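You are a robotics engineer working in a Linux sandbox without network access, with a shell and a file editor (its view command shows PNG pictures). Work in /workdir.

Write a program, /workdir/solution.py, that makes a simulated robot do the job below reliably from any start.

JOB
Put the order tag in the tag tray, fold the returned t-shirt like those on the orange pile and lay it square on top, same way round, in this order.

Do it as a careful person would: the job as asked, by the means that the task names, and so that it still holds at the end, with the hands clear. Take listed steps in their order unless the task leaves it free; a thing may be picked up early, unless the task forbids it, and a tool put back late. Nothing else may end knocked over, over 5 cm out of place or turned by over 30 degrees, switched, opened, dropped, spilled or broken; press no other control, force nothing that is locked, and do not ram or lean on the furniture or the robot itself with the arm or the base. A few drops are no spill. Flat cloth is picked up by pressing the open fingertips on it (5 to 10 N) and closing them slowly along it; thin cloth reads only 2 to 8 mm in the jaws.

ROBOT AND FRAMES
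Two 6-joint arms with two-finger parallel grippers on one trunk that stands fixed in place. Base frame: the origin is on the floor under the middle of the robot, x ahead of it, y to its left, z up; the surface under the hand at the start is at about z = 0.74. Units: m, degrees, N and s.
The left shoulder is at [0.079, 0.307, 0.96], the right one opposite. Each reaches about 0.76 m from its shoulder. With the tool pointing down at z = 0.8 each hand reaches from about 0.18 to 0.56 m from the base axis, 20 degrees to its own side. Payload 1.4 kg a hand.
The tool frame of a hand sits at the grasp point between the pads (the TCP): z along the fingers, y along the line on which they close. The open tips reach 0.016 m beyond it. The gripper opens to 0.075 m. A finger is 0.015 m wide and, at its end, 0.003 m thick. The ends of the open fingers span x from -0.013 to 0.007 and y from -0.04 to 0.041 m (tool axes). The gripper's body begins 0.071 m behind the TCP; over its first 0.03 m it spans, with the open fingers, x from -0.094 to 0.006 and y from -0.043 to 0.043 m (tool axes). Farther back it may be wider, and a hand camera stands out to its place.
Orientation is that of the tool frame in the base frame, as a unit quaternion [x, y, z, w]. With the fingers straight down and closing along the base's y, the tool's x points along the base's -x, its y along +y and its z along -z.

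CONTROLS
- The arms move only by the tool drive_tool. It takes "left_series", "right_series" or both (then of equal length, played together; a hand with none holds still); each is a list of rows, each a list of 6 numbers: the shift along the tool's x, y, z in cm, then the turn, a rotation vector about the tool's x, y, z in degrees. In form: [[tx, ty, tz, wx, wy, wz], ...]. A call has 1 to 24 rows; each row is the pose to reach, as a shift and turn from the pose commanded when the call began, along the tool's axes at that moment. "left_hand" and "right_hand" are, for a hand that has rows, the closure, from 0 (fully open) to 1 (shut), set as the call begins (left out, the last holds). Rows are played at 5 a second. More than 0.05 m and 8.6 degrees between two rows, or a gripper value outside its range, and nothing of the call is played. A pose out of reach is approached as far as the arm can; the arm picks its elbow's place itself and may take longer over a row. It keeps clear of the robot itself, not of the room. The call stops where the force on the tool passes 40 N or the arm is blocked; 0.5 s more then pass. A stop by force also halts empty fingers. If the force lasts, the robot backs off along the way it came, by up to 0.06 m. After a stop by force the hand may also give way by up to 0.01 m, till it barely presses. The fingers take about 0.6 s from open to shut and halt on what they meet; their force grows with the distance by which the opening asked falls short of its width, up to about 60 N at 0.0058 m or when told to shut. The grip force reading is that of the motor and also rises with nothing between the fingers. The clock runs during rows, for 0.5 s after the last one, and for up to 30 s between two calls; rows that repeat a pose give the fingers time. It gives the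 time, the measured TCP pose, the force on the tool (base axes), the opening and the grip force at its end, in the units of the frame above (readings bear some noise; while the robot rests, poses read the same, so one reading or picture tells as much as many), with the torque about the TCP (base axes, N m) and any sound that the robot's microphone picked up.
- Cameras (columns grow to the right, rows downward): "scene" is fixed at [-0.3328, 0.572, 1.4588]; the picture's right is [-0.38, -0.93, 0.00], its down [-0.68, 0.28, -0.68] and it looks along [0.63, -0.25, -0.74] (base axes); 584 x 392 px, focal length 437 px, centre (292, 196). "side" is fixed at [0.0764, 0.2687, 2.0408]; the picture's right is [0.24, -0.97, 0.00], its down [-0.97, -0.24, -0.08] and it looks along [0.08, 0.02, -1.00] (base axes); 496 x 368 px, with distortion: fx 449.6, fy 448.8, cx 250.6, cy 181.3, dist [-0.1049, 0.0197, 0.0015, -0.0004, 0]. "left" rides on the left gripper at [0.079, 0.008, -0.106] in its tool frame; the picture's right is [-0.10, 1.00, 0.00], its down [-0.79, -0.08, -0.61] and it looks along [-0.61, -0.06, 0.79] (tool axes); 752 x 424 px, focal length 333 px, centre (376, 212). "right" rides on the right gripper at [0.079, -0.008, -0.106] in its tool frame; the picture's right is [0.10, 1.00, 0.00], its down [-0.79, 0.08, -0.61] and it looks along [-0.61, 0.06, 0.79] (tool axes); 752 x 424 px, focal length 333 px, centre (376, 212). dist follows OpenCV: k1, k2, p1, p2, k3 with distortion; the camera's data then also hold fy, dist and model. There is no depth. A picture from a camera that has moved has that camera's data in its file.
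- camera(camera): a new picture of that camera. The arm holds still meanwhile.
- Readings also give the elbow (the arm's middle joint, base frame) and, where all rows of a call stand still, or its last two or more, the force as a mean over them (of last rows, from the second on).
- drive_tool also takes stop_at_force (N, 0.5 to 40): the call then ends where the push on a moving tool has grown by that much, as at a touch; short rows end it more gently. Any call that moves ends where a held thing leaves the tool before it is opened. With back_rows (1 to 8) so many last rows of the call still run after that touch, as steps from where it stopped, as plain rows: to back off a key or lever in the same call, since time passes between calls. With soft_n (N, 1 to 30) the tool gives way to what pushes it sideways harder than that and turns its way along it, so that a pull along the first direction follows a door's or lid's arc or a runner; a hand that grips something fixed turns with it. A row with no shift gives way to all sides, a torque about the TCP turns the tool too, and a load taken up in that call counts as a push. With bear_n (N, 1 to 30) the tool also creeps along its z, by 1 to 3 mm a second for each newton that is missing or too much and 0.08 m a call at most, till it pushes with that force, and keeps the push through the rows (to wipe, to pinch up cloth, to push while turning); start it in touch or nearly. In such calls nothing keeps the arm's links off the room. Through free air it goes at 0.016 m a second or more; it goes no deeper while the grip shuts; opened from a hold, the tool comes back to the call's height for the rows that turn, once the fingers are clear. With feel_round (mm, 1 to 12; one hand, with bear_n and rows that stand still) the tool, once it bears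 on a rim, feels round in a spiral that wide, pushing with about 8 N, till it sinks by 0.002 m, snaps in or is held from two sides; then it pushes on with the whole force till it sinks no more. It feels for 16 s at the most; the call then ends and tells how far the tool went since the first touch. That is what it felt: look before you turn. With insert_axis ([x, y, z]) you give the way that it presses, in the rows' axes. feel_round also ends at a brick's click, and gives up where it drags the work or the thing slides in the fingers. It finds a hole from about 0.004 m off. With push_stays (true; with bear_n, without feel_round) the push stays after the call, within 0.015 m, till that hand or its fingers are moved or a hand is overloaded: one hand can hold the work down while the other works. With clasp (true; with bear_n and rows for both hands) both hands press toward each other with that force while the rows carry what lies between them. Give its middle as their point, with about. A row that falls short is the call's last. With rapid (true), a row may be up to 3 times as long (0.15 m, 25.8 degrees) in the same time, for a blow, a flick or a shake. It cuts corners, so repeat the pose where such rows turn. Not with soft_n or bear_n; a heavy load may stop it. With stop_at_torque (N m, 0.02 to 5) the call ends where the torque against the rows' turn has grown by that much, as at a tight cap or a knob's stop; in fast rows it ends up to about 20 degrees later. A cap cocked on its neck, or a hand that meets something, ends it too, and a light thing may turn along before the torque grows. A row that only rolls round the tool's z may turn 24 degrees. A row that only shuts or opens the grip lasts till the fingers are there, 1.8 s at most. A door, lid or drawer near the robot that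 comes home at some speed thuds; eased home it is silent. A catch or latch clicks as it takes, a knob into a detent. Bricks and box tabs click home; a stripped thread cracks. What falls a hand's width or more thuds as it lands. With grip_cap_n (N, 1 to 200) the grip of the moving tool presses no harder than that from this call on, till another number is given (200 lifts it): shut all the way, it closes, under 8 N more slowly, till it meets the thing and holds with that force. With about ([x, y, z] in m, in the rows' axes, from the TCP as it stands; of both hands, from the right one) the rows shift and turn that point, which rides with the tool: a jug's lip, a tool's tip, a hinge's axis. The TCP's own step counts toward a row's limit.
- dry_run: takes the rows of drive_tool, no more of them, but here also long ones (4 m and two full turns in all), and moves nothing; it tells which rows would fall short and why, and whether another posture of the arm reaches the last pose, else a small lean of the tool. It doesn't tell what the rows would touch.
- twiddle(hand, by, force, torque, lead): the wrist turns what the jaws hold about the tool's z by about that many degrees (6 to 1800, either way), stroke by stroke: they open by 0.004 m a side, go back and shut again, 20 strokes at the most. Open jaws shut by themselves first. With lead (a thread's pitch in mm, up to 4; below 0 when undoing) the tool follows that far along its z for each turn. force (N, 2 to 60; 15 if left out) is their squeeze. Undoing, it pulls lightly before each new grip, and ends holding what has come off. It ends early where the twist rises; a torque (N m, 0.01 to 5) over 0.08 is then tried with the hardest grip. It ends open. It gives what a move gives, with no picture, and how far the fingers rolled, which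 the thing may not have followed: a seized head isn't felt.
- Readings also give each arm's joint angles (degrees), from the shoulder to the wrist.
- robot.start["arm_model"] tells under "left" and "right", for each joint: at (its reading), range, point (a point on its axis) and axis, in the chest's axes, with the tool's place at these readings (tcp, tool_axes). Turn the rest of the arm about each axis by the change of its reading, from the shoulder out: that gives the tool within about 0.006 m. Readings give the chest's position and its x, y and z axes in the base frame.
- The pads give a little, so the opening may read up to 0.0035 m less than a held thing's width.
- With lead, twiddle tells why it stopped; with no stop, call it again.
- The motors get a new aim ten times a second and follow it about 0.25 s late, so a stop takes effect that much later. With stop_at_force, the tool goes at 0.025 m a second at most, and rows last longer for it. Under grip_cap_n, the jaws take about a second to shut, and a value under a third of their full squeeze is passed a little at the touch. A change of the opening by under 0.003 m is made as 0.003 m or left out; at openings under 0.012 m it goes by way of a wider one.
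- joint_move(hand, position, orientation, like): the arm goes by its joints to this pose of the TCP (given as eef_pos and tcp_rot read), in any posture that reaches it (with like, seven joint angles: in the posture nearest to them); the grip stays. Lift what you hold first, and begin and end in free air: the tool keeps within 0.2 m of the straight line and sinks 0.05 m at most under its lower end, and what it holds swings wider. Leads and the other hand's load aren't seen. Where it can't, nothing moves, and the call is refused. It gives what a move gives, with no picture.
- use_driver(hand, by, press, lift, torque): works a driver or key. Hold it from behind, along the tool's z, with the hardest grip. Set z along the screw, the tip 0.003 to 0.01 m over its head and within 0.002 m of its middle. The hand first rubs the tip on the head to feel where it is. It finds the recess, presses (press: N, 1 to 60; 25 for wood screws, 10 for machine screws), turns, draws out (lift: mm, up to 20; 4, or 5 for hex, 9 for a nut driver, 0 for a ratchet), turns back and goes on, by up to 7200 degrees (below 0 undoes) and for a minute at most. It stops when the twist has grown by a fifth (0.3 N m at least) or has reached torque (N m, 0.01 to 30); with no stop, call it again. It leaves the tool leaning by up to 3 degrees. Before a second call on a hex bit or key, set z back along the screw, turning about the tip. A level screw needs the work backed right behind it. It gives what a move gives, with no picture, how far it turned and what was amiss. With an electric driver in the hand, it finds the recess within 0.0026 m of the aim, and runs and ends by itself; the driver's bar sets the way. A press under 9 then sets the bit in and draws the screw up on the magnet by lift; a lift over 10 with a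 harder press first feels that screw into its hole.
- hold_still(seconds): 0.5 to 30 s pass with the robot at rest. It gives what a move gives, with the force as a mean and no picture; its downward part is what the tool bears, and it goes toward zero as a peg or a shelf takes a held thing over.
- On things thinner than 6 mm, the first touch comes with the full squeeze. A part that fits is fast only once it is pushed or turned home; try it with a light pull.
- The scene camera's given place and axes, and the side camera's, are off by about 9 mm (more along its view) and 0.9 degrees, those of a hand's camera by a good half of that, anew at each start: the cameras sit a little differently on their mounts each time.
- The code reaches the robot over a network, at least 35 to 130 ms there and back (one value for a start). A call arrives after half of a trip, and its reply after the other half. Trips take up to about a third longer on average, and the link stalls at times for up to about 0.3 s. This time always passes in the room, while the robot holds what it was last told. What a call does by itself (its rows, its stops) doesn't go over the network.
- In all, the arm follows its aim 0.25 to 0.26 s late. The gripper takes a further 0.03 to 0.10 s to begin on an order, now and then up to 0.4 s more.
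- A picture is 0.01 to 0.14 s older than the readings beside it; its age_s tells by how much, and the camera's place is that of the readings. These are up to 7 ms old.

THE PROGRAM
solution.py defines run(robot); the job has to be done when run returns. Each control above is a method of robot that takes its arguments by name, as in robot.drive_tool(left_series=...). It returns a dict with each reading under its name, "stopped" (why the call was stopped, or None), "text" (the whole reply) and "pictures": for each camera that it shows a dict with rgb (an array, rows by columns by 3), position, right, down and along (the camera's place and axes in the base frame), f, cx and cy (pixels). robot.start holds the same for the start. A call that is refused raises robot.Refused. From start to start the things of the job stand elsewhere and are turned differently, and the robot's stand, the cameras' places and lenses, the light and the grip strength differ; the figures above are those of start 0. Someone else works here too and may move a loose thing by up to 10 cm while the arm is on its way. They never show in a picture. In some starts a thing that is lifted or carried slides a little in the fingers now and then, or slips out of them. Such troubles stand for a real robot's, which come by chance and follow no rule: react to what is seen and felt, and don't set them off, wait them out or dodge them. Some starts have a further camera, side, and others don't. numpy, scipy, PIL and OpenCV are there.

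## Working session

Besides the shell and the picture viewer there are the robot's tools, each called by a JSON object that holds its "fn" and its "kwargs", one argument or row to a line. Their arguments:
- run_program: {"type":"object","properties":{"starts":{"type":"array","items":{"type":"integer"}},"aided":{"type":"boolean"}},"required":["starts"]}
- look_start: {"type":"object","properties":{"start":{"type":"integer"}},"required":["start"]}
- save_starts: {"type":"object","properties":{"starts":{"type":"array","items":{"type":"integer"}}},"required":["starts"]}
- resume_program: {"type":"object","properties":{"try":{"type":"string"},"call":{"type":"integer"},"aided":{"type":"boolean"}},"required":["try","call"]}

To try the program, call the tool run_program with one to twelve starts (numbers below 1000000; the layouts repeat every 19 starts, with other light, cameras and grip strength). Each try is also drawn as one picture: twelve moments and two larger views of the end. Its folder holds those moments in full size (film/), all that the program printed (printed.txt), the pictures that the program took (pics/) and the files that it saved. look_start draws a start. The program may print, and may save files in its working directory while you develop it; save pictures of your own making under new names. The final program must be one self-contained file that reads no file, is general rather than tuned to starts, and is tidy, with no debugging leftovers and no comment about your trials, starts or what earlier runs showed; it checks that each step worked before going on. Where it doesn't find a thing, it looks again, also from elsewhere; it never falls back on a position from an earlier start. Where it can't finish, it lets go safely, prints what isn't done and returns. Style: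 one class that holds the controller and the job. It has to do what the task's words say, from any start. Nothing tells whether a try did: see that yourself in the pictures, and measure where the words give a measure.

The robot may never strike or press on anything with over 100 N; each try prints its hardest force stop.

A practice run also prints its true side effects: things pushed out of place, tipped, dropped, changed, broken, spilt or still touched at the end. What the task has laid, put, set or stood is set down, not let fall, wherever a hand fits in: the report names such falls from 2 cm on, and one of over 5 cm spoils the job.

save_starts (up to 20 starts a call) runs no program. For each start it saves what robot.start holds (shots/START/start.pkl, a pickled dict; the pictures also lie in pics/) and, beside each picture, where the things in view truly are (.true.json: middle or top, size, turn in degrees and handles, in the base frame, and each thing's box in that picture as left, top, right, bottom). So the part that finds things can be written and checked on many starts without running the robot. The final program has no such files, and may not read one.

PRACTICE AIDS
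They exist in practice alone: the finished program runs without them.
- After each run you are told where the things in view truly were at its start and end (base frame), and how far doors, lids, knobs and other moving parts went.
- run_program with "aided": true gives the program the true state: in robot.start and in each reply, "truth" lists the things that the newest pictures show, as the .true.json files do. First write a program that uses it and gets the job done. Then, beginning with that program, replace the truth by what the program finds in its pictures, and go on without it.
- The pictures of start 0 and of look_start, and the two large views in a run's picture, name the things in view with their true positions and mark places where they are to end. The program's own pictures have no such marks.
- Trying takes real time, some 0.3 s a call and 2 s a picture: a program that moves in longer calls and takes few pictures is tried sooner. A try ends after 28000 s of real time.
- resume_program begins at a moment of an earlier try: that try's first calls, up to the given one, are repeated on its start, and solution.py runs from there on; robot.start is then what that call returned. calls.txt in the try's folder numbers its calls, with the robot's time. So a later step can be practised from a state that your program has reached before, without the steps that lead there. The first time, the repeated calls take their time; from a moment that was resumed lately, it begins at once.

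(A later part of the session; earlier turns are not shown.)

```bash
cd /workdir; for s in 113 114 115 116 117 118 119 120 121 123 125 127; do echo "== $s"; grep -E "FLAT|STRIP|JUDGE|INSPECT|PACKET|FAILED|STOP|SLID|Budget|end$" runs/049_start$s/trace.txt | cut -c1-230; done
```

```text
== 113
[135] t=173/270 STOP stopped in row 1 (left hand): the held thing left the tool; the commanded pose is now the measured one
[482] t=728/2449 FLAT [7.13000e-01 2.00000e-03 1.80186e+02]
[584] t=876/2785 STRIP
[633] t=976/3145 PACKET False [ 0.327 -0.341  0.568  0.083  0.227] out 0.055 sun None
[633] t=976/3145 FAILED RuntimeError('the t-shirt is not folded neatly')
[683] t=1033/3330 FAILED RuntimeError('the t-shirt is not to be seen')
[733] t=1090/3512 FAILED RuntimeError('the t-shirt is not to be seen')
[843] t=1214/3739 FAILED RuntimeError('the t-shirt is not to be seen')
[889] t=1264/3773 FAILED RuntimeError('the t-shirt is not to be seen')
[909] t=1291/3788 end
== 114
[184] t=252/378 SLID True [-4.000e-03  2.100e-02 -9.627e+00]
[371] t=546/1323 FLAT [6.93000e-01 1.20000e-01 1.59804e+02]
[444] t=659/1624 STRIP
[475] t=716/1804 PACKET True [  0.641   0.15  -21.487   0.21    0.185] out 0.01 sun [-0.042  0.     4.796]
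[516] t=758/1887 SLID True [ 0.    -0.009  3.317]
[530] t=776/1918 STOP stopped in row 3 (right hand): the force on the tool passed its limit at 48 N (the readings are from after the stop); the commanded pose is now the measured one
[552] t=808/2077 INSPECT True [-0.055 -0.006  0.617]
[552] t=808/2077 JUDGE corners [[-129, -75], [62, -117], [95, 49], [-94, 99]] neck [77, -33] own [[86, 5], [70, -57], [-46, -39], [-27, 20]] z [13, 9, 15, 5, 11] top 0.044
[693] t=1019/2457 SLID True [-3.000e-03 -4.000e-03 -9.007e+00]
[697] t=1022/2460 JUDGE corners [[-130, -77], [64, -117], [96, 47], [-95, 102]] neck [82, -25] own [[85, 5], [72, -57], [-45, -33], [-28, 21]] z [12, 9, 15, 5, 8] top 0.037
[699] t=1028/2464 end
== 115
[436] t=694/2366 FLAT [ 6.87000e-01 -1.11000e-01  2.04514e+02]
[509] t=801/2627 STRIP
[534] t=848/2739 PACKET False [ 0.624 -0.137 22.876  0.198  0.2  ] out 0.013 sun [-0.049 -0.014  5.28 ]
[534] t=848/2739 FAILED RuntimeError('the t-shirt is not folded neatly')
[746] t=1174/3672 FLAT [ 6.82000e-01 -1.00000e-01  2.02678e+02]
[843] t=1323/3962 STRIP
[874] t=1383/4103 PACKET False [ 0.617 -0.143 17.947  0.198  0.194] out 0.012 sun [-0.047  0.009  2.344]
[874] t=1383/4103 FAILED RuntimeError('the t-shirt is not folded neatly')
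[896] t=1408/4122 FAILED n.py", line 2194, in logged
    r=super().spread(*a); s.state('flat'); s.say('FLAT',r[1]); return r
    if s.nl>=BUDGET: raise Budget()
<run_path>.Budget
    r=super().spread(*a); s.state('flat'); s.say('FLAT',r[1]); return r
    if s.nl>=BUDGET: raise Budget()
<run_path>.Budget
[896] t=1408/4122 end
== 116
[212] t=309/836 FLAT [ 6.56000e-01 -4.00000e-03  1.79363e+02]
[266] t=401/1124 STRIP
[291] t=453/1270 PACKET True [ 0.601 -0.002 -0.479  0.225  0.188] out 0.015 sun [-0.029 -0.007 -1.709]
[347] t=517/1358 SLID True [-0.009  0.01  -3.374]
[378] t=567/1530 INSPECT True [-0.04  -0.009 -0.837]
[378] t=567/1530 JUDGE corners [[-109, -85], [102, -96], [90, 79], [-115, 86]] neck [101, -12] own [[61, 33], [72, -33], [-23, -33], [-8, 15]] z [9, 10, 13, 5, 2] top 0.032
[459] t=701/1738 SLID True [4.000e-03 5.000e-03 7.432e+00]
[463] t=704/1741 JUDGE corners [[-115, 85], [-110, -86], [102, -98], [91, 78]] neck [102, -13] own [[61, 32], [73, -34], [-22, -35], [-8, 14]] z [9, 10, 13, 5, 2] top 0.032
[481] t=730/1762 end
== 117
[63] t=83/106 STOP stopped in row 7 (left hand): the held thing left the tool; the commanded pose is now the measured one
[139] t=168/185 FAILED RuntimeError('the tag is not in the tray')
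[441] t=611/1695 FLAT [ 7.13000e-01 -5.00000e-03  1.78115e+02]
[495] t=692/1923 STRIP
[525] t=764/2150 PACKET False [0.65  0.011 3.063 0.209 0.184] out 0.02 sun [-0.018  0.007 -5.407]
[525] t=764/2150 FAILED RuntimeError('the t-shirt is not folded neatly')
[716] t=1041/3107 FLAT [ 7.1300e-01 -4.0000e-03  1.8116e+02]
[790] t=1151/3311 STRIP
[815] t=1220/3456 PACKET True [ 0.653 -0.     8.462  0.22   0.189] out 0.01 sun [-0.037  0.008 -2.107]
[878] t=1283/3538 SLID True [-9.000e-03  1.000e-03 -2.702e+00]
[909] t=1327/3626 INSPECT True [-0.047  0.013 -3.101]
[909] t=1327/3626 JUDGE corners [[-105, 89], [-101, -80], [87, -85], [98, 91]] neck [95, 21] own [[94, 61], [73, -57], [-8, 11], [-16, 47]] z [9, 12, 18, 9, 3] top 0.043
[1051] t=1538/3885 SLID True [-0.000e+00 -1.000e-03 -3.271e+00]
[1055] t=1541/3887 JUDGE corners [[-103, -82], [89, -86], [79, 107], [-108, 86]] neck [95, 20] own [[93, 60], [75, -58], [-9, 9], [-17, 44]] z [8, 13, 18, 9, 3] top 0.043
[1073] t=1567/3904 end
== 118
[467] t=701/2270 FLAT [ 6.72000e-01 -7.00000e-03  1.81243e+02]
[519] t=770/2457 STRIP
[544] t=819/2564 PACKET True [ 0.611 -0.011  1.939  0.212  0.192] out 0.013 sun [-0.042 -0.009  2.275]
[602] t=878/2648 SLID True [-9.00e-03 -1.00e-03 -3.58e+00]
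[634] t=924/2767 INSPECT True [-0.051 -0.008 -1.485]
[634] t=924/2767 JUDGE corners [[-100, -82], [94, -90], [91, 89], [-98, 90]] neck [95, -7] own [[102, 57], [79, -25], [0, -57], [-19, 36]] z [14, 15, 24, 18, 8] top 0.036
[727] t=1063/2962 SLID True [-5.000e-03  9.000e-03  5.581e+00]
[731] t=1066/2964 JUDGE corners [[-100, -84], [96, -90], [91, 89], [-100, 88]] neck [97, -6] own [[103, 57], [80, -26], [1, -57], [-19, 36]] z [14, 15, 24, 18, 8] top 0.036
[749] t=1092/2981 end
== 119
[318] t=446/1447 FLAT [ 6.55000e-01 -6.00000e-03  1.80955e+02]
[371] t=530/1678 STRIP
[396] t=582/1805 PACKET True [ 5.890e-01 -1.000e-03  1.467e+00  2.170e-01  1.870e-01] out 0.009 sun [-0.037 -0.005  2.414]
[458] t=645/1903 SLID True [-0.006 -0.    -4.355]
[490] t=691/2036 INSPECT True [-0.043 -0.013 -1.152]
[490] t=691/2036 JUDGE corners [[-92, -90], [105, -88], [105, 85], [-92, 92]] neck [111, -11] own [[87, 35], [80, -29], [-4, -56], [-4, 35]] z [10, 13, 9, 8, 2] top 0.032
[593] t=839/2299 SLID True [-0.     0.008  0.21 ]
[597] t=842/2302 JUDGE corners [[-94, -90], [105, -92], [107, 83], [-91, 92]] neck [113, -13] own [[90, 32], [81, -32], [-4, -56], [-2, 34]] z [10, 13, 9, 8, 1] top 0.032
[615] t=865/2321 end
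== 120
[453] t=686/2239 FLAT [ 6.81000e-01 -1.05000e-01  2.06968e+02]
[550] t=828/2595 STRIP
[575] t=880/2719 PACKET False [ 0.631 -0.136 20.292  0.207  0.215] out 0.022 sun [-0.036 -0.019 -0.718]
[575] t=880/2719 FAILED RuntimeError('the t-shirt is not folded neatly')
[769] t=1180/3515 FAILED n.py", line 2194, in logged
    r=super().spread(*a); s.state('flat'); s.say('FLAT',r[1]); return r
    if s.nl>=BUDGET: raise Budget()
<run_path>.Budget
    r=super().spread(*a); s.state('flat'); s.say('FLAT',r[1]); return r
    if s.nl>=BUDGET: raise Budget()
<run_path>.Budget
[769] t=1180/3515 end
== 121
[53] t=71/107 STOP stopped in row 3 (left hand): the force on the tool changed by as much as was asked; the commanded pose now lies on the row's line, as far along as the tool got
[67] t=85/118 STOP stopped in row 3 (left hand): the force on the tool changed by as much as was asked; the commanded pose now lies on the row's line, as far along as the tool got
[81] t=100/130 STOP stopped in row 3 (left hand): the force on the tool changed by as much as was asked; the commanded pose now lies on the row's line, as far along as the tool got
[95] t=115/142 STOP stopped in row 3 (left hand): the force on the tool changed by as much as was asked; the commanded pose now lies on the row's line, as far along as the tool got
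[109] t=129/154 STOP stopped in row 3 (left hand): the force on the tool changed by as much as was asked; the commanded pose now lies on the row's line, as far along as the tool got
[123] t=144/165 STOP stopped in row 3 (left hand): the force on the tool changed by as much as was asked; the commanded pose now lies on the row's line, as far along as the tool got
[125] t=146/167 FAILED RuntimeError('the tag is not in the tray')
[139] t=162/181 STOP stopped in row 3 (left hand): the force on the tool changed by as much as was asked; the commanded pose now lies on the row's line, as far along as the tool got
[153] t=176/194 STOP stopped in row 3 (left hand): the force on the tool changed by as much as was asked; the commanded pose now lies on the row's line, as far along as the tool got
[167] t=191/207 STOP stopped in row 3 (left hand): the force on the tool changed by as much as was asked; the commanded pose now lies on the row's line, as far along as the tool got
[181] t=206/221 STOP stopped in row 3 (left hand): the force on the tool changed by as much as was asked; the commanded pose now lies on the row's line, as far along as the tool got
[195] t=220/233 STOP stopped in row 3 (left hand): the force on the tool changed by as much as was asked; the commanded pose now lies on the row's line, as far along as the tool got
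[209] t=235/247 STOP stopped in row 3 (left hand): the force on the tool changed by as much as was asked; the commanded pose now lies on the row's line, as far along as the tool got
[211] t=237/248 FAILED RuntimeError('the tag is not in the tray')
[225] t=253/264 STOP stopped in row 3 (left hand): the force on the tool changed by as much as was asked; the commanded pose now lies on the row's line, as far along as the tool got
[239] t=268/277 STOP stopped in row 3 (left hand): the force on the tool changed by as much as was asked; the commanded pose now lies on the row's line, as far along as the tool got
[253] t=282/290 STOP stopped in row 3 (left hand): the force on the tool changed by as much as was asked; the commanded pose now lies on the row's line, as far along as the tool got
[267] t=296/302 STOP stopped in row 3 (left hand): the force on the tool changed by as much as was asked; the commanded pose now lies on the row's line, as far along as the tool got
[281] t=311/312 STOP stopped in row 3 (left hand): the force on the tool changed by as much as was asked; the commanded pose now lies on the row's line, as far along as the tool got
[295] t=326/324 STOP stopped in row 3 (left hand): the force on the tool changed by as much as was asked; the commanded pose now lies on the row's line, as far along as the tool got
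[297] t=328/326 FAILED RuntimeError('the tag is not in the tray')
[311] t=344/340 STOP stopped in row 3 (left hand): the force on the tool changed by as much as was asked; the commanded pose now lies on the row's line, as far along as the tool got
[325] t=359/354 STOP stopped in row 3 (left hand): the force on the tool changed by as much as was asked; the commanded pose now lies on the row's line, as far along as the tool got
[339] t=374/368 STOP stopped in row 3 (left hand): the force on the tool changed by as much as was asked; the commanded pose now lies on the row's line, as far along as the tool got
[353] t=388/383 STOP stopped in row 3 (left hand): the force on the tool changed by as much as was asked; the commanded pose now lies on the row's line, as far along as the tool got
[367] t=403/396 STOP stopped in row 3 (left hand): the force on the tool changed by as much as was asked; the commanded pose now lies on the row's line, as far along as the tool got
[381] t=417/409 STOP stopped in row 3 (left hand): the force on the tool changed by as much as was asked; the commanded pose now lies on the row's line, as far along as the tool got
[383] t=419/409 FAILED RuntimeError('the tag is not in the tray')
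[397] t=435/423 STOP stopped in row 3 (left hand): the force on the tool changed by as much as was asked; the commanded pose now lies on the row's line, as far along as the tool got
[411] t=450/435 STOP stopped in row 3 (left hand): the force on the tool changed by as much as was asked; the commanded pose now lies on the row's line, as far along as the tool got
[425] t=464/446 STOP stopped in row 3 (left hand): the force on the tool changed by as much as was asked; the commanded pose now lies on the row's line, as far along as the tool got
[439] t=479/460 STOP stopped in row 3 (left hand): the force on the tool changed by as much as was asked; the commanded pose now lies on the row's line, as far along as the tool got
[453] t=494/471 STOP stopped in row 3 (left hand): the force on the tool changed by as much as was asked; the commanded pose now lies on the row's line, as far along as the tool got
[467] t=508/483 STOP stopped in row 3 (left hand): the force on the tool changed by as much as was asked; the commanded pose now lies on the row's line, as far along as the tool got
[469] t=510/485 FAILED RuntimeError('the tag is not in the tray')
[473] t=516/487 end
== 123
[241] t=344/940 FLAT [ 7.02000e-01 -1.00000e-03  1.79397e+02]
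[295] t=425/1183 STRIP
[320] t=493/1438 PACKET False [ 0.618 -0.006 -0.039  0.199  0.188] out 0.005 sun [-3.400e-02 -3.000e-03 -5.629e+00]
[320] t=493/1438 FAILED RuntimeError('the t-shirt is not folded neatly')
[357] t=550/1673 STOP stopped in row 4 (right hand): the force on the tool changed by as much as was asked (forearm on the other arm); the commanded pose now lies on the row's line, as far along as the tool got
[615] t=929/2916 FLAT [ 7.0200e-01 -9.0000e-03  1.7839e+02]
[668] t=1012/3092 STRIP
[698] t=1086/3256 PACKET True [ 6.440e-01 -3.000e-03 -3.057e+00  2.240e-01  1.800e-01] out 0.016 sun [-0.031  0.006  2.513]
[848] t=1275/3435 STOP stopped in row 2 (left hand): the force on the tool passed its limit at 40 N (the readings are from after the stop); the commanded pose is now the measured one
[854] t=1281/3442 SLID True [-0.014 -0.002 -0.195]
[884] t=1320/3524 INSPECT True [-0.034  0.007 -0.66 ]
[884] t=1320/3524 JUDGE corners [[-107, -72], [113, -70], [99, 88], [-106, 86]] neck [105, 10] own [[82, 31], [71, -33], [17, -18], [-19, 67]] z [5, 11, 14, 12, 2] top 0.04
[978] t=1458/3673 SLID True [ 0.007  0.007 -3.29 ]
[982] t=1462/3676 JUDGE corners [[-108, 75], [-106, -83], [114, -78], [99, 80]] neck [105, 2] own [[82, 22], [72, -41], [19, -27], [-20, 57]] z [5, 11, 14, 12, 2] top 0.04
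[1000] t=1486/3692 end
== 125
[253] t=363/969 FLAT [ 6.59000e-01 -1.00000e-03  1.79964e+02]
[307] t=453/1238 STRIP
[332] t=506/1378 PACKET False [ 0.613  0.003 -1.831  0.217  0.18 ] out 0.029 sun [-0.013  0.002 -0.744]
[332] t=506/1378 FAILED RuntimeError('the t-shirt is not folded neatly')
[513] t=779/2395 FLAT [ 6.640e-01 -6.000e-03  1.807e+02]
[567] t=867/2617 STRIP
[598] t=927/2771 PACKET False [ 0.602 -0.01   0.628  0.21   0.192] out 0.022 sun [-0.023  0.009  5.999]
[598] t=927/2771 FAILED RuntimeError('the t-shirt is not folded neatly')
[778] t=1196/3483 FLAT [ 6.63000e-01 -1.00000e-03  1.81174e+02]
[833] t=1282/3650 STRIP
[858] t=1338/3742 PACKET True [ 0.61  -0.006  2.376  0.218  0.178] out 0.01 sun [-0.029 -0.012  0.237]
[922] t=1405/3814 SLID True [-7.000e-03  5.000e-03 -5.532e+00]
[954] t=1452/3907 INSPECT True [-0.041 -0.005  1.729]
[954] t=1452/3907 JUDGE corners [[-115, 80], [-106, -83], [95, -84], [97, 69]] neck [99, -5] own [[64, 45], [57, 15], [-22, -42], [9, 19]] z [11, 10, 9, 17, 2] top 0.036
[1071] t=1629/4111 SLID True [-0.009  0.009 -1.002]
[1075] t=1633/4114 JUDGE corners [[-108, -82], [94, -85], [96, 69], [-118, 79]] neck [100, -5] own [[63, 44], [57, 15], [-22, -42], [9, 19]] z [10, 10, 9, 17, 2] top 0.036
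[1093] t=1658/4130 end
== 127
[238] t=328/1005 FLAT [6.60000e-01 7.00000e-03 1.79899e+02]
[315] t=438/1350 STRIP
[346] t=505/1570 PACKET False [0.593 0.028 3.948 0.213 0.196] out 0.017 sun [-0.027  0.007  3.757]
[346] t=505/1571 FAILED RuntimeError('the t-shirt is not folded neatly')
[627] t=949/3087 FLAT [ 6.60000e-01 -2.00000e-03  1.81596e+02]
[679] t=1026/3229 STRIP
[704] t=1073/3332 PACKET True [ 0.611 -0.005  2.265  0.228  0.176] out 0.016 sun [-0.029 -0.004 -2.553]
[784] t=1155/3437 SLID True [-0.007 -0.    -2.828]
[817] t=1204/3530 INSPECT True [-0.038 -0.    -1.986]
[817] t=1204/3530 JUDGE corners [[-111, 83], [-113, -74], [102, -80], [110, 68]] neck [108, -9] own [[63, 28], [62, -23], [24, -47], [0, -63]] z [10, 13, 10, 13, 9] top 0.038
[921] t=1362/3719 SLID True [ 0.017  0.011 -1.334]
[925] t=1365/3721 JUDGE corners [[-114, -76], [101, -82], [110, 66], [-111, 83]] neck [108, -11] own [[63, 27], [61, -25], [24, -48], [-1, -64]] z [10, 12, 10, 12, 8] top 0.038
[943] t=1390/3737 end
```

```bash
cd /workdir; cat src/c_tag.py; cat runs/049_start121/trace.txt | cut -c1-220 | head -80
```

```text
    def nearer_hand(self, place):
        return min(HANDS, key=lambda hand: self.radius(hand, place[:2]))

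    def relocate(self, views, thing):
        """Find a thing again, the tag also if it has tipped on its edge; whether it was found."""
        fits = []
        for size, likelihood in [(SIZES['tag'], 1.0), (TAG_ON_EDGE, 0.8)] if thing == 'tag' else [(self.sizes[thing], 1.0)]:
            self.sizes[thing] = size
            fits.append((likelihood * self.locate(views, thing), size, dict(self.places)))
        support, self.sizes[thing], self.places = max(fits, key=lambda fit: fit[0])
        return support > 0

    def look_for(self, thing):
        """Find a thing afresh, where it was last seen or else all round; the pictures that show it."""
        if thing in self.places:
            place = self.places[thing]
            hand = self.nearer_hand(place)
            views = [self.peek(hand, self.lookout(hand, place, swing, 0.14, 0.26, -2 * swing)) for swing in (-10, 10)]
            if self.relocate(views, thing):
                return views
        views = []
        for hand, side in zip(HANDS, (1, -1)):
            views += [self.peek(hand, self.raised(hand, side * azimuth, radius, 0.3))
                      for azimuth, radius in ((-50, 0.2), (-20, 0.33), (10, 0.2), (40, 0.33), (80, 0.2))]
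            self.rest([hand])
        views += [self.shoot(camera) for camera in self.fixed_cameras]
        if not self.relocate(views, thing):
            raise RuntimeError(f'the {thing} is not to be seen')
        return views

    # ------------------------------------------------------------------- the tag

    def grip_width(self, hand):
        return self.reading[hand + '_grip_width']

    def correct(self, hand, pose):
        """A pose shifted to make up for how far the hand now trails its command."""
        miss = self.aimed(hand)[0] - self.actual(hand)[0]
        return pose[0] + np.clip(miss, -0.008, 0.008), pose[1]

    def tag_grasp(self, hands):
        """The hand and pose that take the tag most squarely, across its width if possible."""
        tag, options = self.places['tag'], []
        for hand, quarter in itertools.product(hands, range(4)):
            heading = tag[2] + 90 * quarter
            pose = self.level_stance(hand, self.point(tag, 0.02), [heading])
            if pose is None:
                continue
            fingers = tag[:2] + np.outer([-0.042, 0.042], self.direction(heading + 90))
            cramped = max(0, 0.012 - min(self.outside(box, fingers).min() for box in self.obstacles()))
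            cost = (self.angle_between(pose[1], self.attitude(heading)) + 40 * (quarter % 2) + 5000 * cramped
                    + 0.1 * abs(self.wrap(heading - self.azimuth(hand, tag)))
                    + 500 * max(0, self.radius(hand, self.places['tray'][:2]) - 0.55))
            options.append((cost, hand, pose))
        if not options:
            raise RuntimeError('the tag is out of reach')
        return min(options, key=lambda option: option[0])[1:]

    def pick_tag(self):
        """The hand that now holds the tag, or None."""
        hand = self.tag_grasp(HANDS)[0]
        for _ in range(4):
            before = self.places['tag']
            position, axes = self.tag_grasp([hand])[1]
            self.travel(hand, self.lean(hand, position + 0.06 * UP, axes), 0.1, FULL_OPENING, 0.235)
            if not self.relocate([self.shoot(hand)], 'tag'):
                return None
            after = self.places['tag']
            if np.linalg.norm(after[:2] - before[:2]) < 0.012 and abs(self.wrap(after[2] - before[2], 180)) < 8:
                break
        position = self.point(self.places['tag'], 0.02)
        self.move({hand: [(position + 0.035 * UP, axes)]}, 0.1)
        arrived = self.move({hand: [self.correct(hand, (position, axes))]}, 0.08, stop_at_force=10)
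        if arrived or self.actual(hand)[0][2] < position[2] + 0.005:
            self.set_jaws([hand], 0.0, grip_cap_n=25)
        self.holding[hand] = 0.75 * self.sizes['tag'][1] < self.grip_width(hand) < 0.068
        if self.holding[hand]:
            return hand
        self.set_jaws([hand], FULL_OPENING)
        self.raise_hands([hand], 0.07)
        return None

    def tray_stance(self, hand, grasp):
        """A pose that sets the tag down in the tray, leaning as nearly as possible as in the grasp."""
        tray, options = self.places['tray'], []
        inward = -self.direction(self.azimuth(hand, tray))
        for shift, turn in itertools.product((0.0, 0.018), range(-90, 91, 15)):
            axes = self.turn(2, self.azimuth(hand, tray) + turn - self.bearing(grasp[:, 1]) + 90) @ grasp
            pose = self.lean(hand, self.point(tray[:2] + shift * inward, 0.026), axes)
            if pose is not None:
                lean = self.angle_between(axes, pose[1])
                options.append((lean + 100 * shift + 0.02 * abs(turn),
                                (pose[0] + 0.02 * np.sin(np.radians(lean)) * UP, pose[1])))
        if not options:
            raise RuntimeError('the tray is out of reach')
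        return min(options, key=lambda option: option[0])[1]

    def carry_tag(self, hand):
        grasp, width = self.aimed(hand)[1], self.grip_width(hand)
        for _ in range(4):
            before = self.places['tray']
            position, axes = self.tray_stance(hand, grasp)
            above = self.lean(hand, self.point(position, 0.075), axes)
            if not self.move({hand: self.way_over(hand, above, 0.075)}, 0.15) or self.grip_width(hand) < width / 2:
                break
            if not self.locate([self.shoot(camera) for camera in (hand, *self.fixed_cameras)], 'tray'):
                self.places['tray'] = before
            if np.linalg.norm(self.places['tray'][:2] - before[:2]) < 0.015:
                self.move({hand: [self.correct(hand, (position, axes))]}, 0.08)
                break
        self.holding[hand] = False
        self.set_jaws([hand], min(FULL_OPENING, width + 0.014))
        position, axes = self.aimed(hand)
        self.move({hand: [self.leaned(hand, self.point(position, 0.1), axes)]}, 0.15)

    def put_tag_in_tray(self):
        for _ in range(6):
            self.look_for('tray')
            self.look_for('tag')
            if self.outside(self.box_of('tray'), self.places['tag']) < -0.02:
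                return
            hand = self.pick_tag()
            if hand:
                self.carry_tag(hand)
                self.places['tag'] = self.places['tray']
        raise RuntimeError('the tag is not in the tray')
[0] t=0/0 STEP survey
[41] t=48/93 STEP put_tag_in_tray
[53] t=71/107 STOP stopped in row 3 (left hand): the force on the tool changed by as much as was asked; the commanded pose now lies on the row's line, as far along as the tool got
[53] t=71/107 SHORT left cmd [0.054 0.489 0.758] read [0.055 0.486 0.769] 2.345 [-0.3, -0.5, 0.7]
[67] t=85/118 STOP stopped in row 3 (left hand): the force on the tool changed by as much as was asked; the commanded pose now lies on the row's line, as far along as the tool got
[67] t=85/118 SHORT left cmd [0.055 0.488 0.758] read [0.055 0.487 0.77 ] 2.025 [-0.3, -0.6, 0.2]
[81] t=100/130 STOP stopped in row 3 (left hand): the force on the tool changed by as much as was asked; the commanded pose now lies on the row's line, as far along as the tool got
[81] t=100/130 SHORT left cmd [0.054 0.489 0.758] read [0.056 0.485 0.77 ] 2.751 [0.0, -1.2, 0.3]
[95] t=115/142 STOP stopped in row 3 (left hand): the force on the tool changed by as much as was asked; the commanded pose now lies on the row's line, as far along as the tool got
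[95] t=115/142 SHORT left cmd [0.056 0.489 0.758] read [0.056 0.486 0.77 ] 2.211 [-0.3, -0.4, -0.3]
[109] t=129/154 STOP stopped in row 3 (left hand): the force on the tool changed by as much as was asked; the commanded pose now lies on the row's line, as far along as the tool got
[109] t=129/154 SHORT left cmd [0.055 0.488 0.758] read [0.055 0.486 0.77 ] 2.531 [-0.6, 0.0, -0.1]
[123] t=144/165 STOP stopped in row 3 (left hand): the force on the tool changed by as much as was asked; the commanded pose now lies on the row's line, as far along as the tool got
[123] t=144/165 SHORT left cmd [0.054 0.489 0.758] read [0.055 0.487 0.77 ] 2.471 [0.1, -0.8, 0.7]
[125] t=146/167 FAILED RuntimeError('the tag is not in the tray')
[125] t=146/167 SETDOWN {'left': False, 'right': False}
[127] t=149/170 STEP put_tag_in_tray
[139] t=162/181 STOP stopped in row 3 (left hand): the force on the tool changed by as much as was asked; the commanded pose now lies on the row's line, as far along as the tool got
[139] t=162/181 SHORT left cmd [0.053 0.488 0.757] read [0.055 0.487 0.77 ] 2.195 [0.1, -0.8, 2.0]
[153] t=176/194 STOP stopped in row 3 (left hand): the force on the tool changed by as much as was asked; the commanded pose now lies on the row's line, as far along as the tool got
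[153] t=176/194 SHORT left cmd [0.054 0.489 0.757] read [0.056 0.486 0.77 ] 2.448 [-0.3, -0.4, 0.0]
[167] t=191/207 STOP stopped in row 3 (left hand): the force on the tool changed by as much as was asked; the commanded pose now lies on the row's line, as far along as the tool got
[167] t=191/207 SHORT left cmd [0.054 0.489 0.758] read [0.056 0.484 0.77 ] 2.651 [-0.3, -1.2, 2.1]
[181] t=206/221 STOP stopped in row 3 (left hand): the force on the tool changed by as much as was asked; the commanded pose now lies on the row's line, as far along as the tool got
[181] t=206/221 SHORT left cmd [0.055 0.489 0.758] read [0.055 0.486 0.771] 2.204 [-0.5, -1.0, -0.2]
[195] t=220/233 STOP stopped in row 3 (left hand): the force on the tool changed by as much as was asked; the commanded pose now lies on the row's line, as far along as the tool got
[195] t=220/233 SHORT left cmd [0.055 0.489 0.758] read [0.055 0.488 0.771] 2.635 [0.5, -0.7, 1.0]
[209] t=235/247 STOP stopped in row 3 (left hand): the force on the tool changed by as much as was asked; the commanded pose now lies on the row's line, as far along as the tool got
[209] t=235/247 SHORT left cmd [0.053 0.489 0.757] read [0.055 0.485 0.771] 2.464 [-0.3, -0.6, 0.9]
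[211] t=237/248 FAILED RuntimeError('the tag is not in the tray')
[211] t=237/248 SETDOWN {'left': False, 'right': False}
[213] t=240/251 STEP put_tag_in_tray
[225] t=253/264 STOP stopped in row 3 (left hand): the force on the tool changed by as much as was asked; the commanded pose now lies on the row's line, as far along as the tool got
[225] t=253/264 SHORT left cmd [0.054 0.489 0.758] read [0.054 0.486 0.77 ] 2.633 [-1.0, -1.7, 2.2]
[239] t=268/277 STOP stopped in row 3 (left hand): the force on the tool changed by as much as was asked; the commanded pose now lies on the row's line, as far along as the tool got
[239] t=268/277 SHORT left cmd [0.055 0.489 0.758] read [0.056 0.485 0.77 ] 2.2 [0.2, -1.5, 1.1]
[253] t=282/290 STOP stopped in row 3 (left hand): the force on the tool changed by as much as was asked; the commanded pose now lies on the row's line, as far along as the tool got
[253] t=282/290 SHORT left cmd [0.055 0.487 0.758] read [0.055 0.485 0.77 ] 2.452 [0.0, -1.3, 1.1]
[267] t=296/302 STOP stopped in row 3 (left hand): the force on the tool changed by as much as was asked; the commanded pose now lies on the row's line, as far along as the tool got
[267] t=296/302 SHORT left cmd [0.052 0.488 0.758] read [0.053 0.485 0.769] 2.28 [0.3, -0.5, 0.1]
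[281] t=311/312 STOP stopped in row 3 (left hand): the force on the tool changed by as much as was asked; the commanded pose now lies on the row's line, as far along as the tool got
[281] t=311/312 SHORT left cmd [0.055 0.489 0.757] read [0.054 0.488 0.771] 2.537 [0.4, -0.5, 1.0]
[295] t=326/324 STOP stopped in row 3 (left hand): the force on the tool changed by as much as was asked; the commanded pose now lies on the row's line, as far along as the tool got
[295] t=326/324 SHORT left cmd [0.054 0.49  0.759] read [0.056 0.486 0.771] 2.367 [0.5, -0.9, 0.0]
[297] t=328/326 FAILED RuntimeError('the tag is not in the tray')
[297] t=328/326 SETDOWN {'left': False, 'right': False}
[299] t=332/329 STEP put_tag_in_tray
[311] t=344/340 STOP stopped in row 3 (left hand): the force on the tool changed by as much as was asked; the commanded pose now lies on the row's line, as far along as the tool got
[311] t=344/340 SHORT left cmd [0.053 0.489 0.758] read [0.055 0.486 0.77 ] 2.143 [0.2, -1.1, 0.7]
[325] t=359/354 STOP stopped in row 3 (left hand): the force on the tool changed by as much as was asked; the commanded pose now lies on the row's line, as far along as the tool got
[325] t=359/354 SHORT left cmd [0.054 0.489 0.757] read [0.054 0.486 0.77 ] 2.306 [0.0, -1.0, -0.2]
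[339] t=374/368 STOP stopped in row 3 (left hand): the force on the tool changed by as much as was asked; the commanded pose now lies on the row's line, as far along as the tool got
[339] t=374/368 SHORT left cmd [0.054 0.488 0.758] read [0.056 0.488 0.77 ] 2.312 [0.1, -0.9, 1.0]
[353] t=388/383 STOP stopped in row 3 (left hand): the force on the tool changed by as much as was asked; the commanded pose now lies on the row's line, as far along as the tool got
[353] t=388/383 SHORT left cmd [0.055 0.489 0.758] read [0.056 0.487 0.771] 2.376 [-0.8, -0.1, 1.3]
[367] t=403/396 STOP stopped in row 3 (left hand): the force on the tool changed by as much as was asked; the commanded pose now lies on the row's line, as far along as the tool got
[367] t=403/396 SHORT left cmd [0.055 0.488 0.758] read [0.055 0.487 0.77 ] 2.305 [0.4, -1.2, 0.7]
[381] t=417/409 STOP stopped in row 3 (left hand): the force on the tool changed by as much as was asked; the commanded pose now lies on the row's line, as far along as the tool got
[381] t=417/409 SHORT left cmd [0.053 0.489 0.758] read [0.056 0.486 0.77 ] 2.413 [-0.3, -1.1, 0.5]
[383] t=419/409 FAILED RuntimeError('the tag is not in the tray')
[383] t=419/409 SETDOWN {'left': False, 'right': False}
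[385] t=423/412 STEP put_tag_in_tray
[397] t=435/423 STOP stopped in row 3 (left hand): the force on the tool changed by as much as was asked; the commanded pose now lies on the row's line, as far along as the tool got
[397] t=435/423 SHORT left cmd [0.054 0.489 0.758] read [0.054 0.487 0.771] 2.285 [-0.3, -0.3, 1.1]
[411] t=450/435 STOP stopped in row 3 (left hand): the force on the tool changed by as much as was asked; the commanded pose now lies on the row's line, as far along as the tool got
[411] t=450/435 SHORT left cmd [0.054 0.489 0.758] read [0.054 0.487 0.77 ] 2.07 [0.2, -0.8, 0.9]
[425] t=464/446 STOP stopped in row 3 (left hand): the force on the tool changed by as much as was asked; the commanded pose now lies on the row's line, as far along as the tool got
[425] t=464/446 SHORT left cmd [0.054 0.489 0.758] read [0.055 0.488 0.77 ] 2.078 [-0.5, -1.4, 0.8]
[439] t=479/460 STOP stopped in row 3 (left hand): the force on the tool changed by as much as was asked; the commanded pose now lies on the row's line, as far along as the tool got
[439] t=479/460 SHORT left cmd [0.055 0.488 0.758] read [0.055 0.488 0.771] 2.1 [-0.9, 0.8, -0.6]
[453] t=494/471 STOP stopped in row 3 (left hand): the force on the tool changed by as much as was asked; the commanded pose now lies on the row's line, as far along as the tool got
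[453] t=494/471 SHORT left cmd [0.054 0.49  0.758] read [0.056 0.486 0.77 ] 2.311 [-1.0, -0.7, 0.6]
[467] t=508/483 STOP stopped in row 3 (left hand): the force on the tool changed by as much as was asked; the commanded pose now lies on the row's line, as far along as the tool got
[467] t=508/483 SHORT left cmd [0.054 0.489 0.758] read [0.054 0.487 0.769] 2.193 [0.0, 0.0, -0.6]
[469] t=510/485 FAILED RuntimeError('the tag is not in the tray')
[469] t=510/485 SETDOWN {'left': False, 'right': False}
[471] t=514/486 STEP put_pile_back
[471] t=514/486 STEP put_tray_back
[471] t=514/486 STEP rest
[473] t=516/487 end
```

```bash
cd /workdir/dev; cat ../tmp/t95.py; OMP_NUM_THREADS=1 python ../tmp/t95.py 049; OMP_NUM_THREADS=1 python ../tmp/t101.py 049; OMP_NUM_THREADS=1 python ../tmp/t91.py 049
```

```text
import sys,re; sys.path.insert(0,'/workdir/dev')
from rep import *
for run in sys.argv[1:]:
  for d in sorted(glob.glob('/workdir/runs/'+run+'_start*')):
    if not os.path.exists(d+'/trace.txt') or 'PACKET' not in open(d+'/trace.txt').read(): continue
    L=Log(d,-1); b=L.b
    for i,(n,tag,x) in enumerate(L.states):
        if tag!='packet': continue
        l=[l for l in open(d+'/trace.txt') if l.startswith(f'[{n}]') and 'PACKET' in l][0]
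        m=re.match(r'\[(\d+)\] \S+ PACKET (\w+) \[(.*?)\] out',l); pk=np.array(m[3].split(),float)
        L.use(i); S=[(k,x) for k,t,x in L.data if t=='shirt' and k<=n]
        if len(S)<2: continue
        (k0,s0),(k1,s1)=S[-2:]
        if not s0['truth'] or not s1['truth']: continue
        o=s0['outline']; 
        # strip frame
        mid=o.mean(0); ax=np.linalg.svd(o-mid)[2][0]; ax*=-np.sign(ax[0]); pl=np.r_[mid-0.21*ax,b.bearing(ax)]
        pl=b.fit({'outline':o},M.STRIP,pl); F=lambda p:np.round(1000*b.to_local(pl,p)).astype(int)
        def tips(k):
            b.reading=L.by[k][3]; return [b.actual(h)[0]+0.015*b.actual(h)[1][:,2] for h in M.HANDS]
        def tilt(k):
            b.reading=L.by[k][3]; return [round(np.degrees(np.arccos(-b.actual(h)[1][2,2]))) for h in M.HANDS]
        C=[k for k in range(k0+1,k1) if k in L.by and L.by[k][1]=='drive_tool']
        cl=[k for k in C if 'grip_cap_n' in L.by[k][2]]
        if not cl: continue
        c=cl[-1]; w=[L.by[c][3][h+'_grip_width'] for h in M.HANDS]
        op=[k for k in C if k>c and 0.7<L.by[k][2].get('left_hand',0)<0.76]
        t0,t1=s0['truth'],s1['truth']; a0=F(s0['outline'])[:,0]; a1=F(s1['outline'])[:,0]
        s=f"{d[-12:]:12s} {n} {m[2][0]} end0 {a0.min()} {a0.max()} neck0 {F(t0['neck'])[0]} pinch {[F(p).tolist() for p in tips(c)]} z {[round(1000*(p[2]-.74)) for p in tips(c)]} tilt {tilt(c)} w {[round(1e4*x) for x in w]}"
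        if op and op[0]>c+1:
            r=op[0]; s+=f" rel {[F(p).tolist() for p in tips(r)]} z {[round(1000*(p[2]-.74)) for p in tips(r)]} w {[round(1e4*L.by[r-1][3][h+'_grip_width']) for h in M.HANDS]} str {[int(F(p)[0]) for p in tips(r+1)]} | far {a1.min()} fold {a1.max()} neck {F(t1['neck'])[0]} hem {[int(F(p)[0]) for p in t1['own_corners']]} len {round(1000*pk[3])}"
        print(s.replace(', ',','),flush=True)
049_start113 633 F end0 -1 433 neck0 425 pinch [[383,-54],[403,69]] z [1,8] tilt [28,28] w [34,24] rel [[24,-63],[15,80]] z [26,32] w [21,23] str [-4,-12] | far 342 fold 447 neck 486 hem [412,383,514,389] len 83
049_start114 475 T end0 -3 433 neck0 435 pinch [[404,-53],[402,64]] z [3,2] tilt [13,37] w [19,19] rel [[8,-60],[-3,77]] z [32,31] w [16,16] str [-19,-33] | far -41 fold 185 neck -17 hem [2,8,125,123] len 210
049_start115 534 F end0 -2 428 neck0 420 pinch [[382,-78],[397,81]] z [7,7] tilt [38,4] w [18,18] rel [[15,-97],[13,82]] z [33,33] w [18,18] str [-14,-14] | far -33 fold 185 neck -5 hem [0,38,123,121] len 198
049_start115 874 F end0 -3 430 neck0 424 pinch [[392,-64],[389,84]] z [7,10] tilt [20,13] w [20,21] rel [[3,-73],[16,93]] z [31,35] w [20,21] str [-23,-12] | far -35 fold 187 neck -5 hem [7,-1,80,129] len 198
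049_start116 291 T end0 -8 438 neck0 428 pinch [[408,-53],[411,67]] z [0,7] tilt [5,37] w [26,26] rel [[-5,-62],[-10,80]] z [35,38] w [14,26] str [-33,-37] | far -63 fold 182 neck -35 hem [8,0,95,78] len 225
049_start117 525 F end0 -9 442 neck0 422 pinch [[393,-62],[411,48]] z [6,7] tilt [37,29] w [22,22] rel [[15,-78],[-1,57]] z [31,29] w [19,19] str [-14,-31] | far -55 fold 179 neck -32 hem [-9,10,99,41] len 209
049_start117 815 T end0 -5 439 neck0 417 pinch [[394,-63],[395,48]] z [6,6] tilt [37,28] w [35,27] rel [[11,-70],[13,65]] z [32,33] w [35,27] str [-18,-15] | far -48 fold 184 neck -31 hem [-14,-3,80,87] len 220
049_start118 544 T end0 -3 437 neck0 429 pinch [[393,-64],[412,64]] z [4,8] tilt [28,37] w [22,17] rel [[6,-77],[-5,75]] z [38,37] w [22,17] str [-22,-36] | far -47 fold 182 neck -21 hem [-19,6,76,105] len 212
049_start119 396 T end0 -10 443 neck0 420 pinch [[409,-59],[405,60]] z [6,5] tilt [5,28] w [22,24] rel [[1,-73],[-10,73]] z [35,37] w [19,24] str [-28,-40] | far -44 fold 188 neck -34 hem [-11,1,85,84] len 217
049_start120 575 F end0 -6 437 neck0 429 pinch [[404,-43],[401,68]] z [12,6] tilt [38,13] w [26,34] rel [[-6,-81],[6,54]] z [36,31] w [24,30] str [-31,-25] | far -64 fold 172 neck -39 hem [26,5,128,109] len 207
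049_start123 320 F end0 -4 441 neck0 420 pinch [[392,-37],[383,64]] z [7,5] tilt [37,37] w [31,31] rel [[21,-43],[41,80]] z [31,30] w [31,31] str [-9,10] | far -12 fold 196 neck 45 hem [-3,-4,99,57] len 199
049_start123 698 T end0 -1 434 neck0 418 pinch [[396,-59],[406,45]] z [6,4] tilt [36,28] w [26,24] rel [[12,-73],[12,49]] z [27,32] w [26,22] str [-16,-20] | far -59 fold 184 neck -38 hem [-11,1,54,83] len 224
049_start125 332 F end0 -4 441 neck0 421 pinch [[414,-55],[403,55]] z [4,6] tilt [28,37] w [33,22] rel [[-15,-62],[1,73]] z [36,35] w [31,20] str [-44,-27] | far -81 fold 170 neck -56 hem [-7,0,68,38] len 217
049_start125 598 F end0 -3 440 neck0 418 pinch [[401,-54],[394,46]] z [5,5] tilt [28,36] w [26,33] rel [[-8,-68],[13,63]] z [37,37] w [22,31] str [-36,-14] | far -58 fold 180 neck -42 hem [-4,2,142,68] len 210
049_start125 858 T end0 -7 444 neck0 420 pinch [[406,-58],[418,47]] z [4,3] tilt [20,13] w [22,24] rel [[-21,-27],[-9,106]] z [36,33] w [20,24] str [-49,-36] | far -59 fold 179 neck -40 hem [-8,1,86,48] len 218
049_start127 346 F end0 -3 439 neck0 417 pinch [[396,-50],[402,52]] z [4,5] tilt [37,29] w [39,20] rel [[12,-61],[-6,67]] z [29,32] w [38,18] str [-19,-34] | far -52 fold 189 neck -35 hem [8,11,83,152] len 213
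049_start127 704 T end0 -4 441 neck0 423 pinch [[413,-46],[406,60]] z [5,3] tilt [28,5] w [27,32] rel [[-20,-57],[0,77]] z [38,36] w [22,29] str [-47,-30] | far -73 fold 179 neck -53 hem [1,0,42,62] len 228
049_start114 552 L 210 sun2fold 67 sun2far 143 y -2 | pile sun [-55.  -6.] fold [-129  -94] far [62 95] neck [77, -33] y [-117  -75   49   99]  0.044
049_start116 378 L 225 sun2fold 92 sun2far 133 y -6 | pile sun [-40.  -9.] fold [-115 -109] far [ 90 102] neck [101, -12] y [-96 -85  79  86]  0.032
049_start117 909 L 220 sun2fold 81 sun2far 139 y 9 | pile sun [-47.  13.] fold [-105 -101] far [87 98] neck [95, 21] y [-85 -80  89  91]  0.043
049_start118 634 L 212 sun2fold 67 sun2far 145 y -10 | pile sun [-51.  -8.] fold [-100  -98] far [91 94] neck [95, -7] y [-90 -82  89  90]  0.036
049_start119 490 L 217 sun2fold 74 sun2far 143 y -6 | pile sun [-43. -13.] fold [-92 -92] far [105 105] neck [111, -11] y [-90 -88  85  92]  0.032
049_start123 884 L 224 sun2fold 90 sun2far 134 y 9 | pile sun [-34.   7.] fold [-107 -106] far [ 99 113] neck [105, 10] y [-72 -70  86  88]  0.04
049_start125 954 L 218 sun2fold 82 sun2far 136 y -10 | pile sun [-41.  -5.] fold [-115 -106] far [95 97] neck [99, -5] y [-84 -83  69  80]  0.036
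049_start127 817 L 228 sun2fold 98 sun2far 130 y -7 | pile sun [-38.  -0.] fold [-113 -111] far [102 110] neck [108, -9] y [-80 -74  68  83]  0.038
0 49_start113 633 F box [ 84. 228.] collar 20 rest [54. 59. 62.] sun None read None [[-115, 40], [-117, -150], [38, -92], [-13, 124]]
1 49_start114 475 T box [211. 185.] collar 12 rest [ 9. 11. 12.] sun [-37.  -4.] read [-40.   4.   6.] [[-113, -83], [86, -57], [103, 67], [-107, 110]]
2 49_start115 534 F box [198. 200.] collar 16 rest [11. 12. 13.] sun [-54. -15.] read [-44. -17.   4.] [[-102, 87], [-93, -98], [70, -105], [81, 91]]
3 49_start115 874 F box [198. 194.] collar 18 rest [ 5.  9. 13.] sun [-46.  10.] read [-44.   8.   2.] [[-104, 88], [-88, -104], [86, -104], [89, 81]]
4 49_start116 291 T box [222. 188.] collar 22 rest [ 3.  9. 15.] sun [-20.  -5.] read [-26.  -6.  -1.] [[-112, 87], [-107, -87], [110, -85], [103, 63]]
5 49_start117 525 F box [209. 185.] collar 23 rest [ 8. 14. 17.] sun [-17.  10.] read [-15.   8.  -8.] [[-99, 84], [-103, -78], [99, -69], [104, 100]]
6 49_start117 815 T box [220. 189.] collar 13 rest [ 3.  8. 11.] sun [-30.  10.] read [-36.   7.  -3.] [[-102, 89], [-102, -84], [102, -72], [107, 87]]
7 49_start118 544 T box [212. 192.] collar 14 rest [2. 3. 3.] sun [-40. -10.] read [-40. -10.   2.] [[-110, 84], [-109, -94], [98, -79], [88, 85]]
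8 49_start119 396 T box [217. 187.] collar 11 rest [5. 5. 6.] sun [-34.  -6.] read [-34.  -5.   2.] [[-96, 88], [-93, -96], [108, -88], [110, 79]]
9 49_start120 575 F box [207. 215.] collar 27 rest [19. 20. 22.] sun [-28. -21.] read [-36. -21.  16.] [[-50, 125], [-98, -113], [107, -86], [94, 76]]
10 49_start123 320 F box [199. 188.] collar 8 rest [4. 4. 4.] sun [-26.  -6.] read [-29.  -3.  -5.] [[-98, -81], [97, -77], [98, 85], [-83, 80]]
11 49_start123 698 T box [224. 180.] collar 19 rest [2. 3. 3.] sun [-22.   9.] read [-28.   8.   1.] [[-105, 78], [-103, -81], [117, -69], [110, 76]]
12 49_start125 332 F box [217. 180.] collar 30 rest [ 3.  5. 11.] sun [-8.  2.] read [-8.  4.  0.] [[-103, 84], [-97, -90], [101, -85], [126, 72]]
13 49_start125 598 F box [210. 192.] collar 24 rest [14. 21. 21.] sun [-15.  13.] read [-12.  17.   5.] [[-98, 94], [-80, -68], [123, -36], [123, 92]]
14 49_start125 858 T box [218. 177.] collar 13 rest [ 5.  7. 10.] sun [-28. -10.] read [-23. -12.   8.] [[-101, 83], [-104, -80], [99, -90], [112, 47]]
15 49_start127 346 F box [214. 196.] collar 24 rest [ 5.  6. 10.] sun [-28.   2.] read [-22.   8.   3.] [[-97, 98], [-102, -88], [103, -83], [114, 50]]
16 49_start127 704 T box [228. 176.] collar 21 rest [3. 4. 5.] sun [-16.  -7.] read [-25.  -4.  -2.] [[-109, 84], [-105, -78], [111, -80], [122, 46]]
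```

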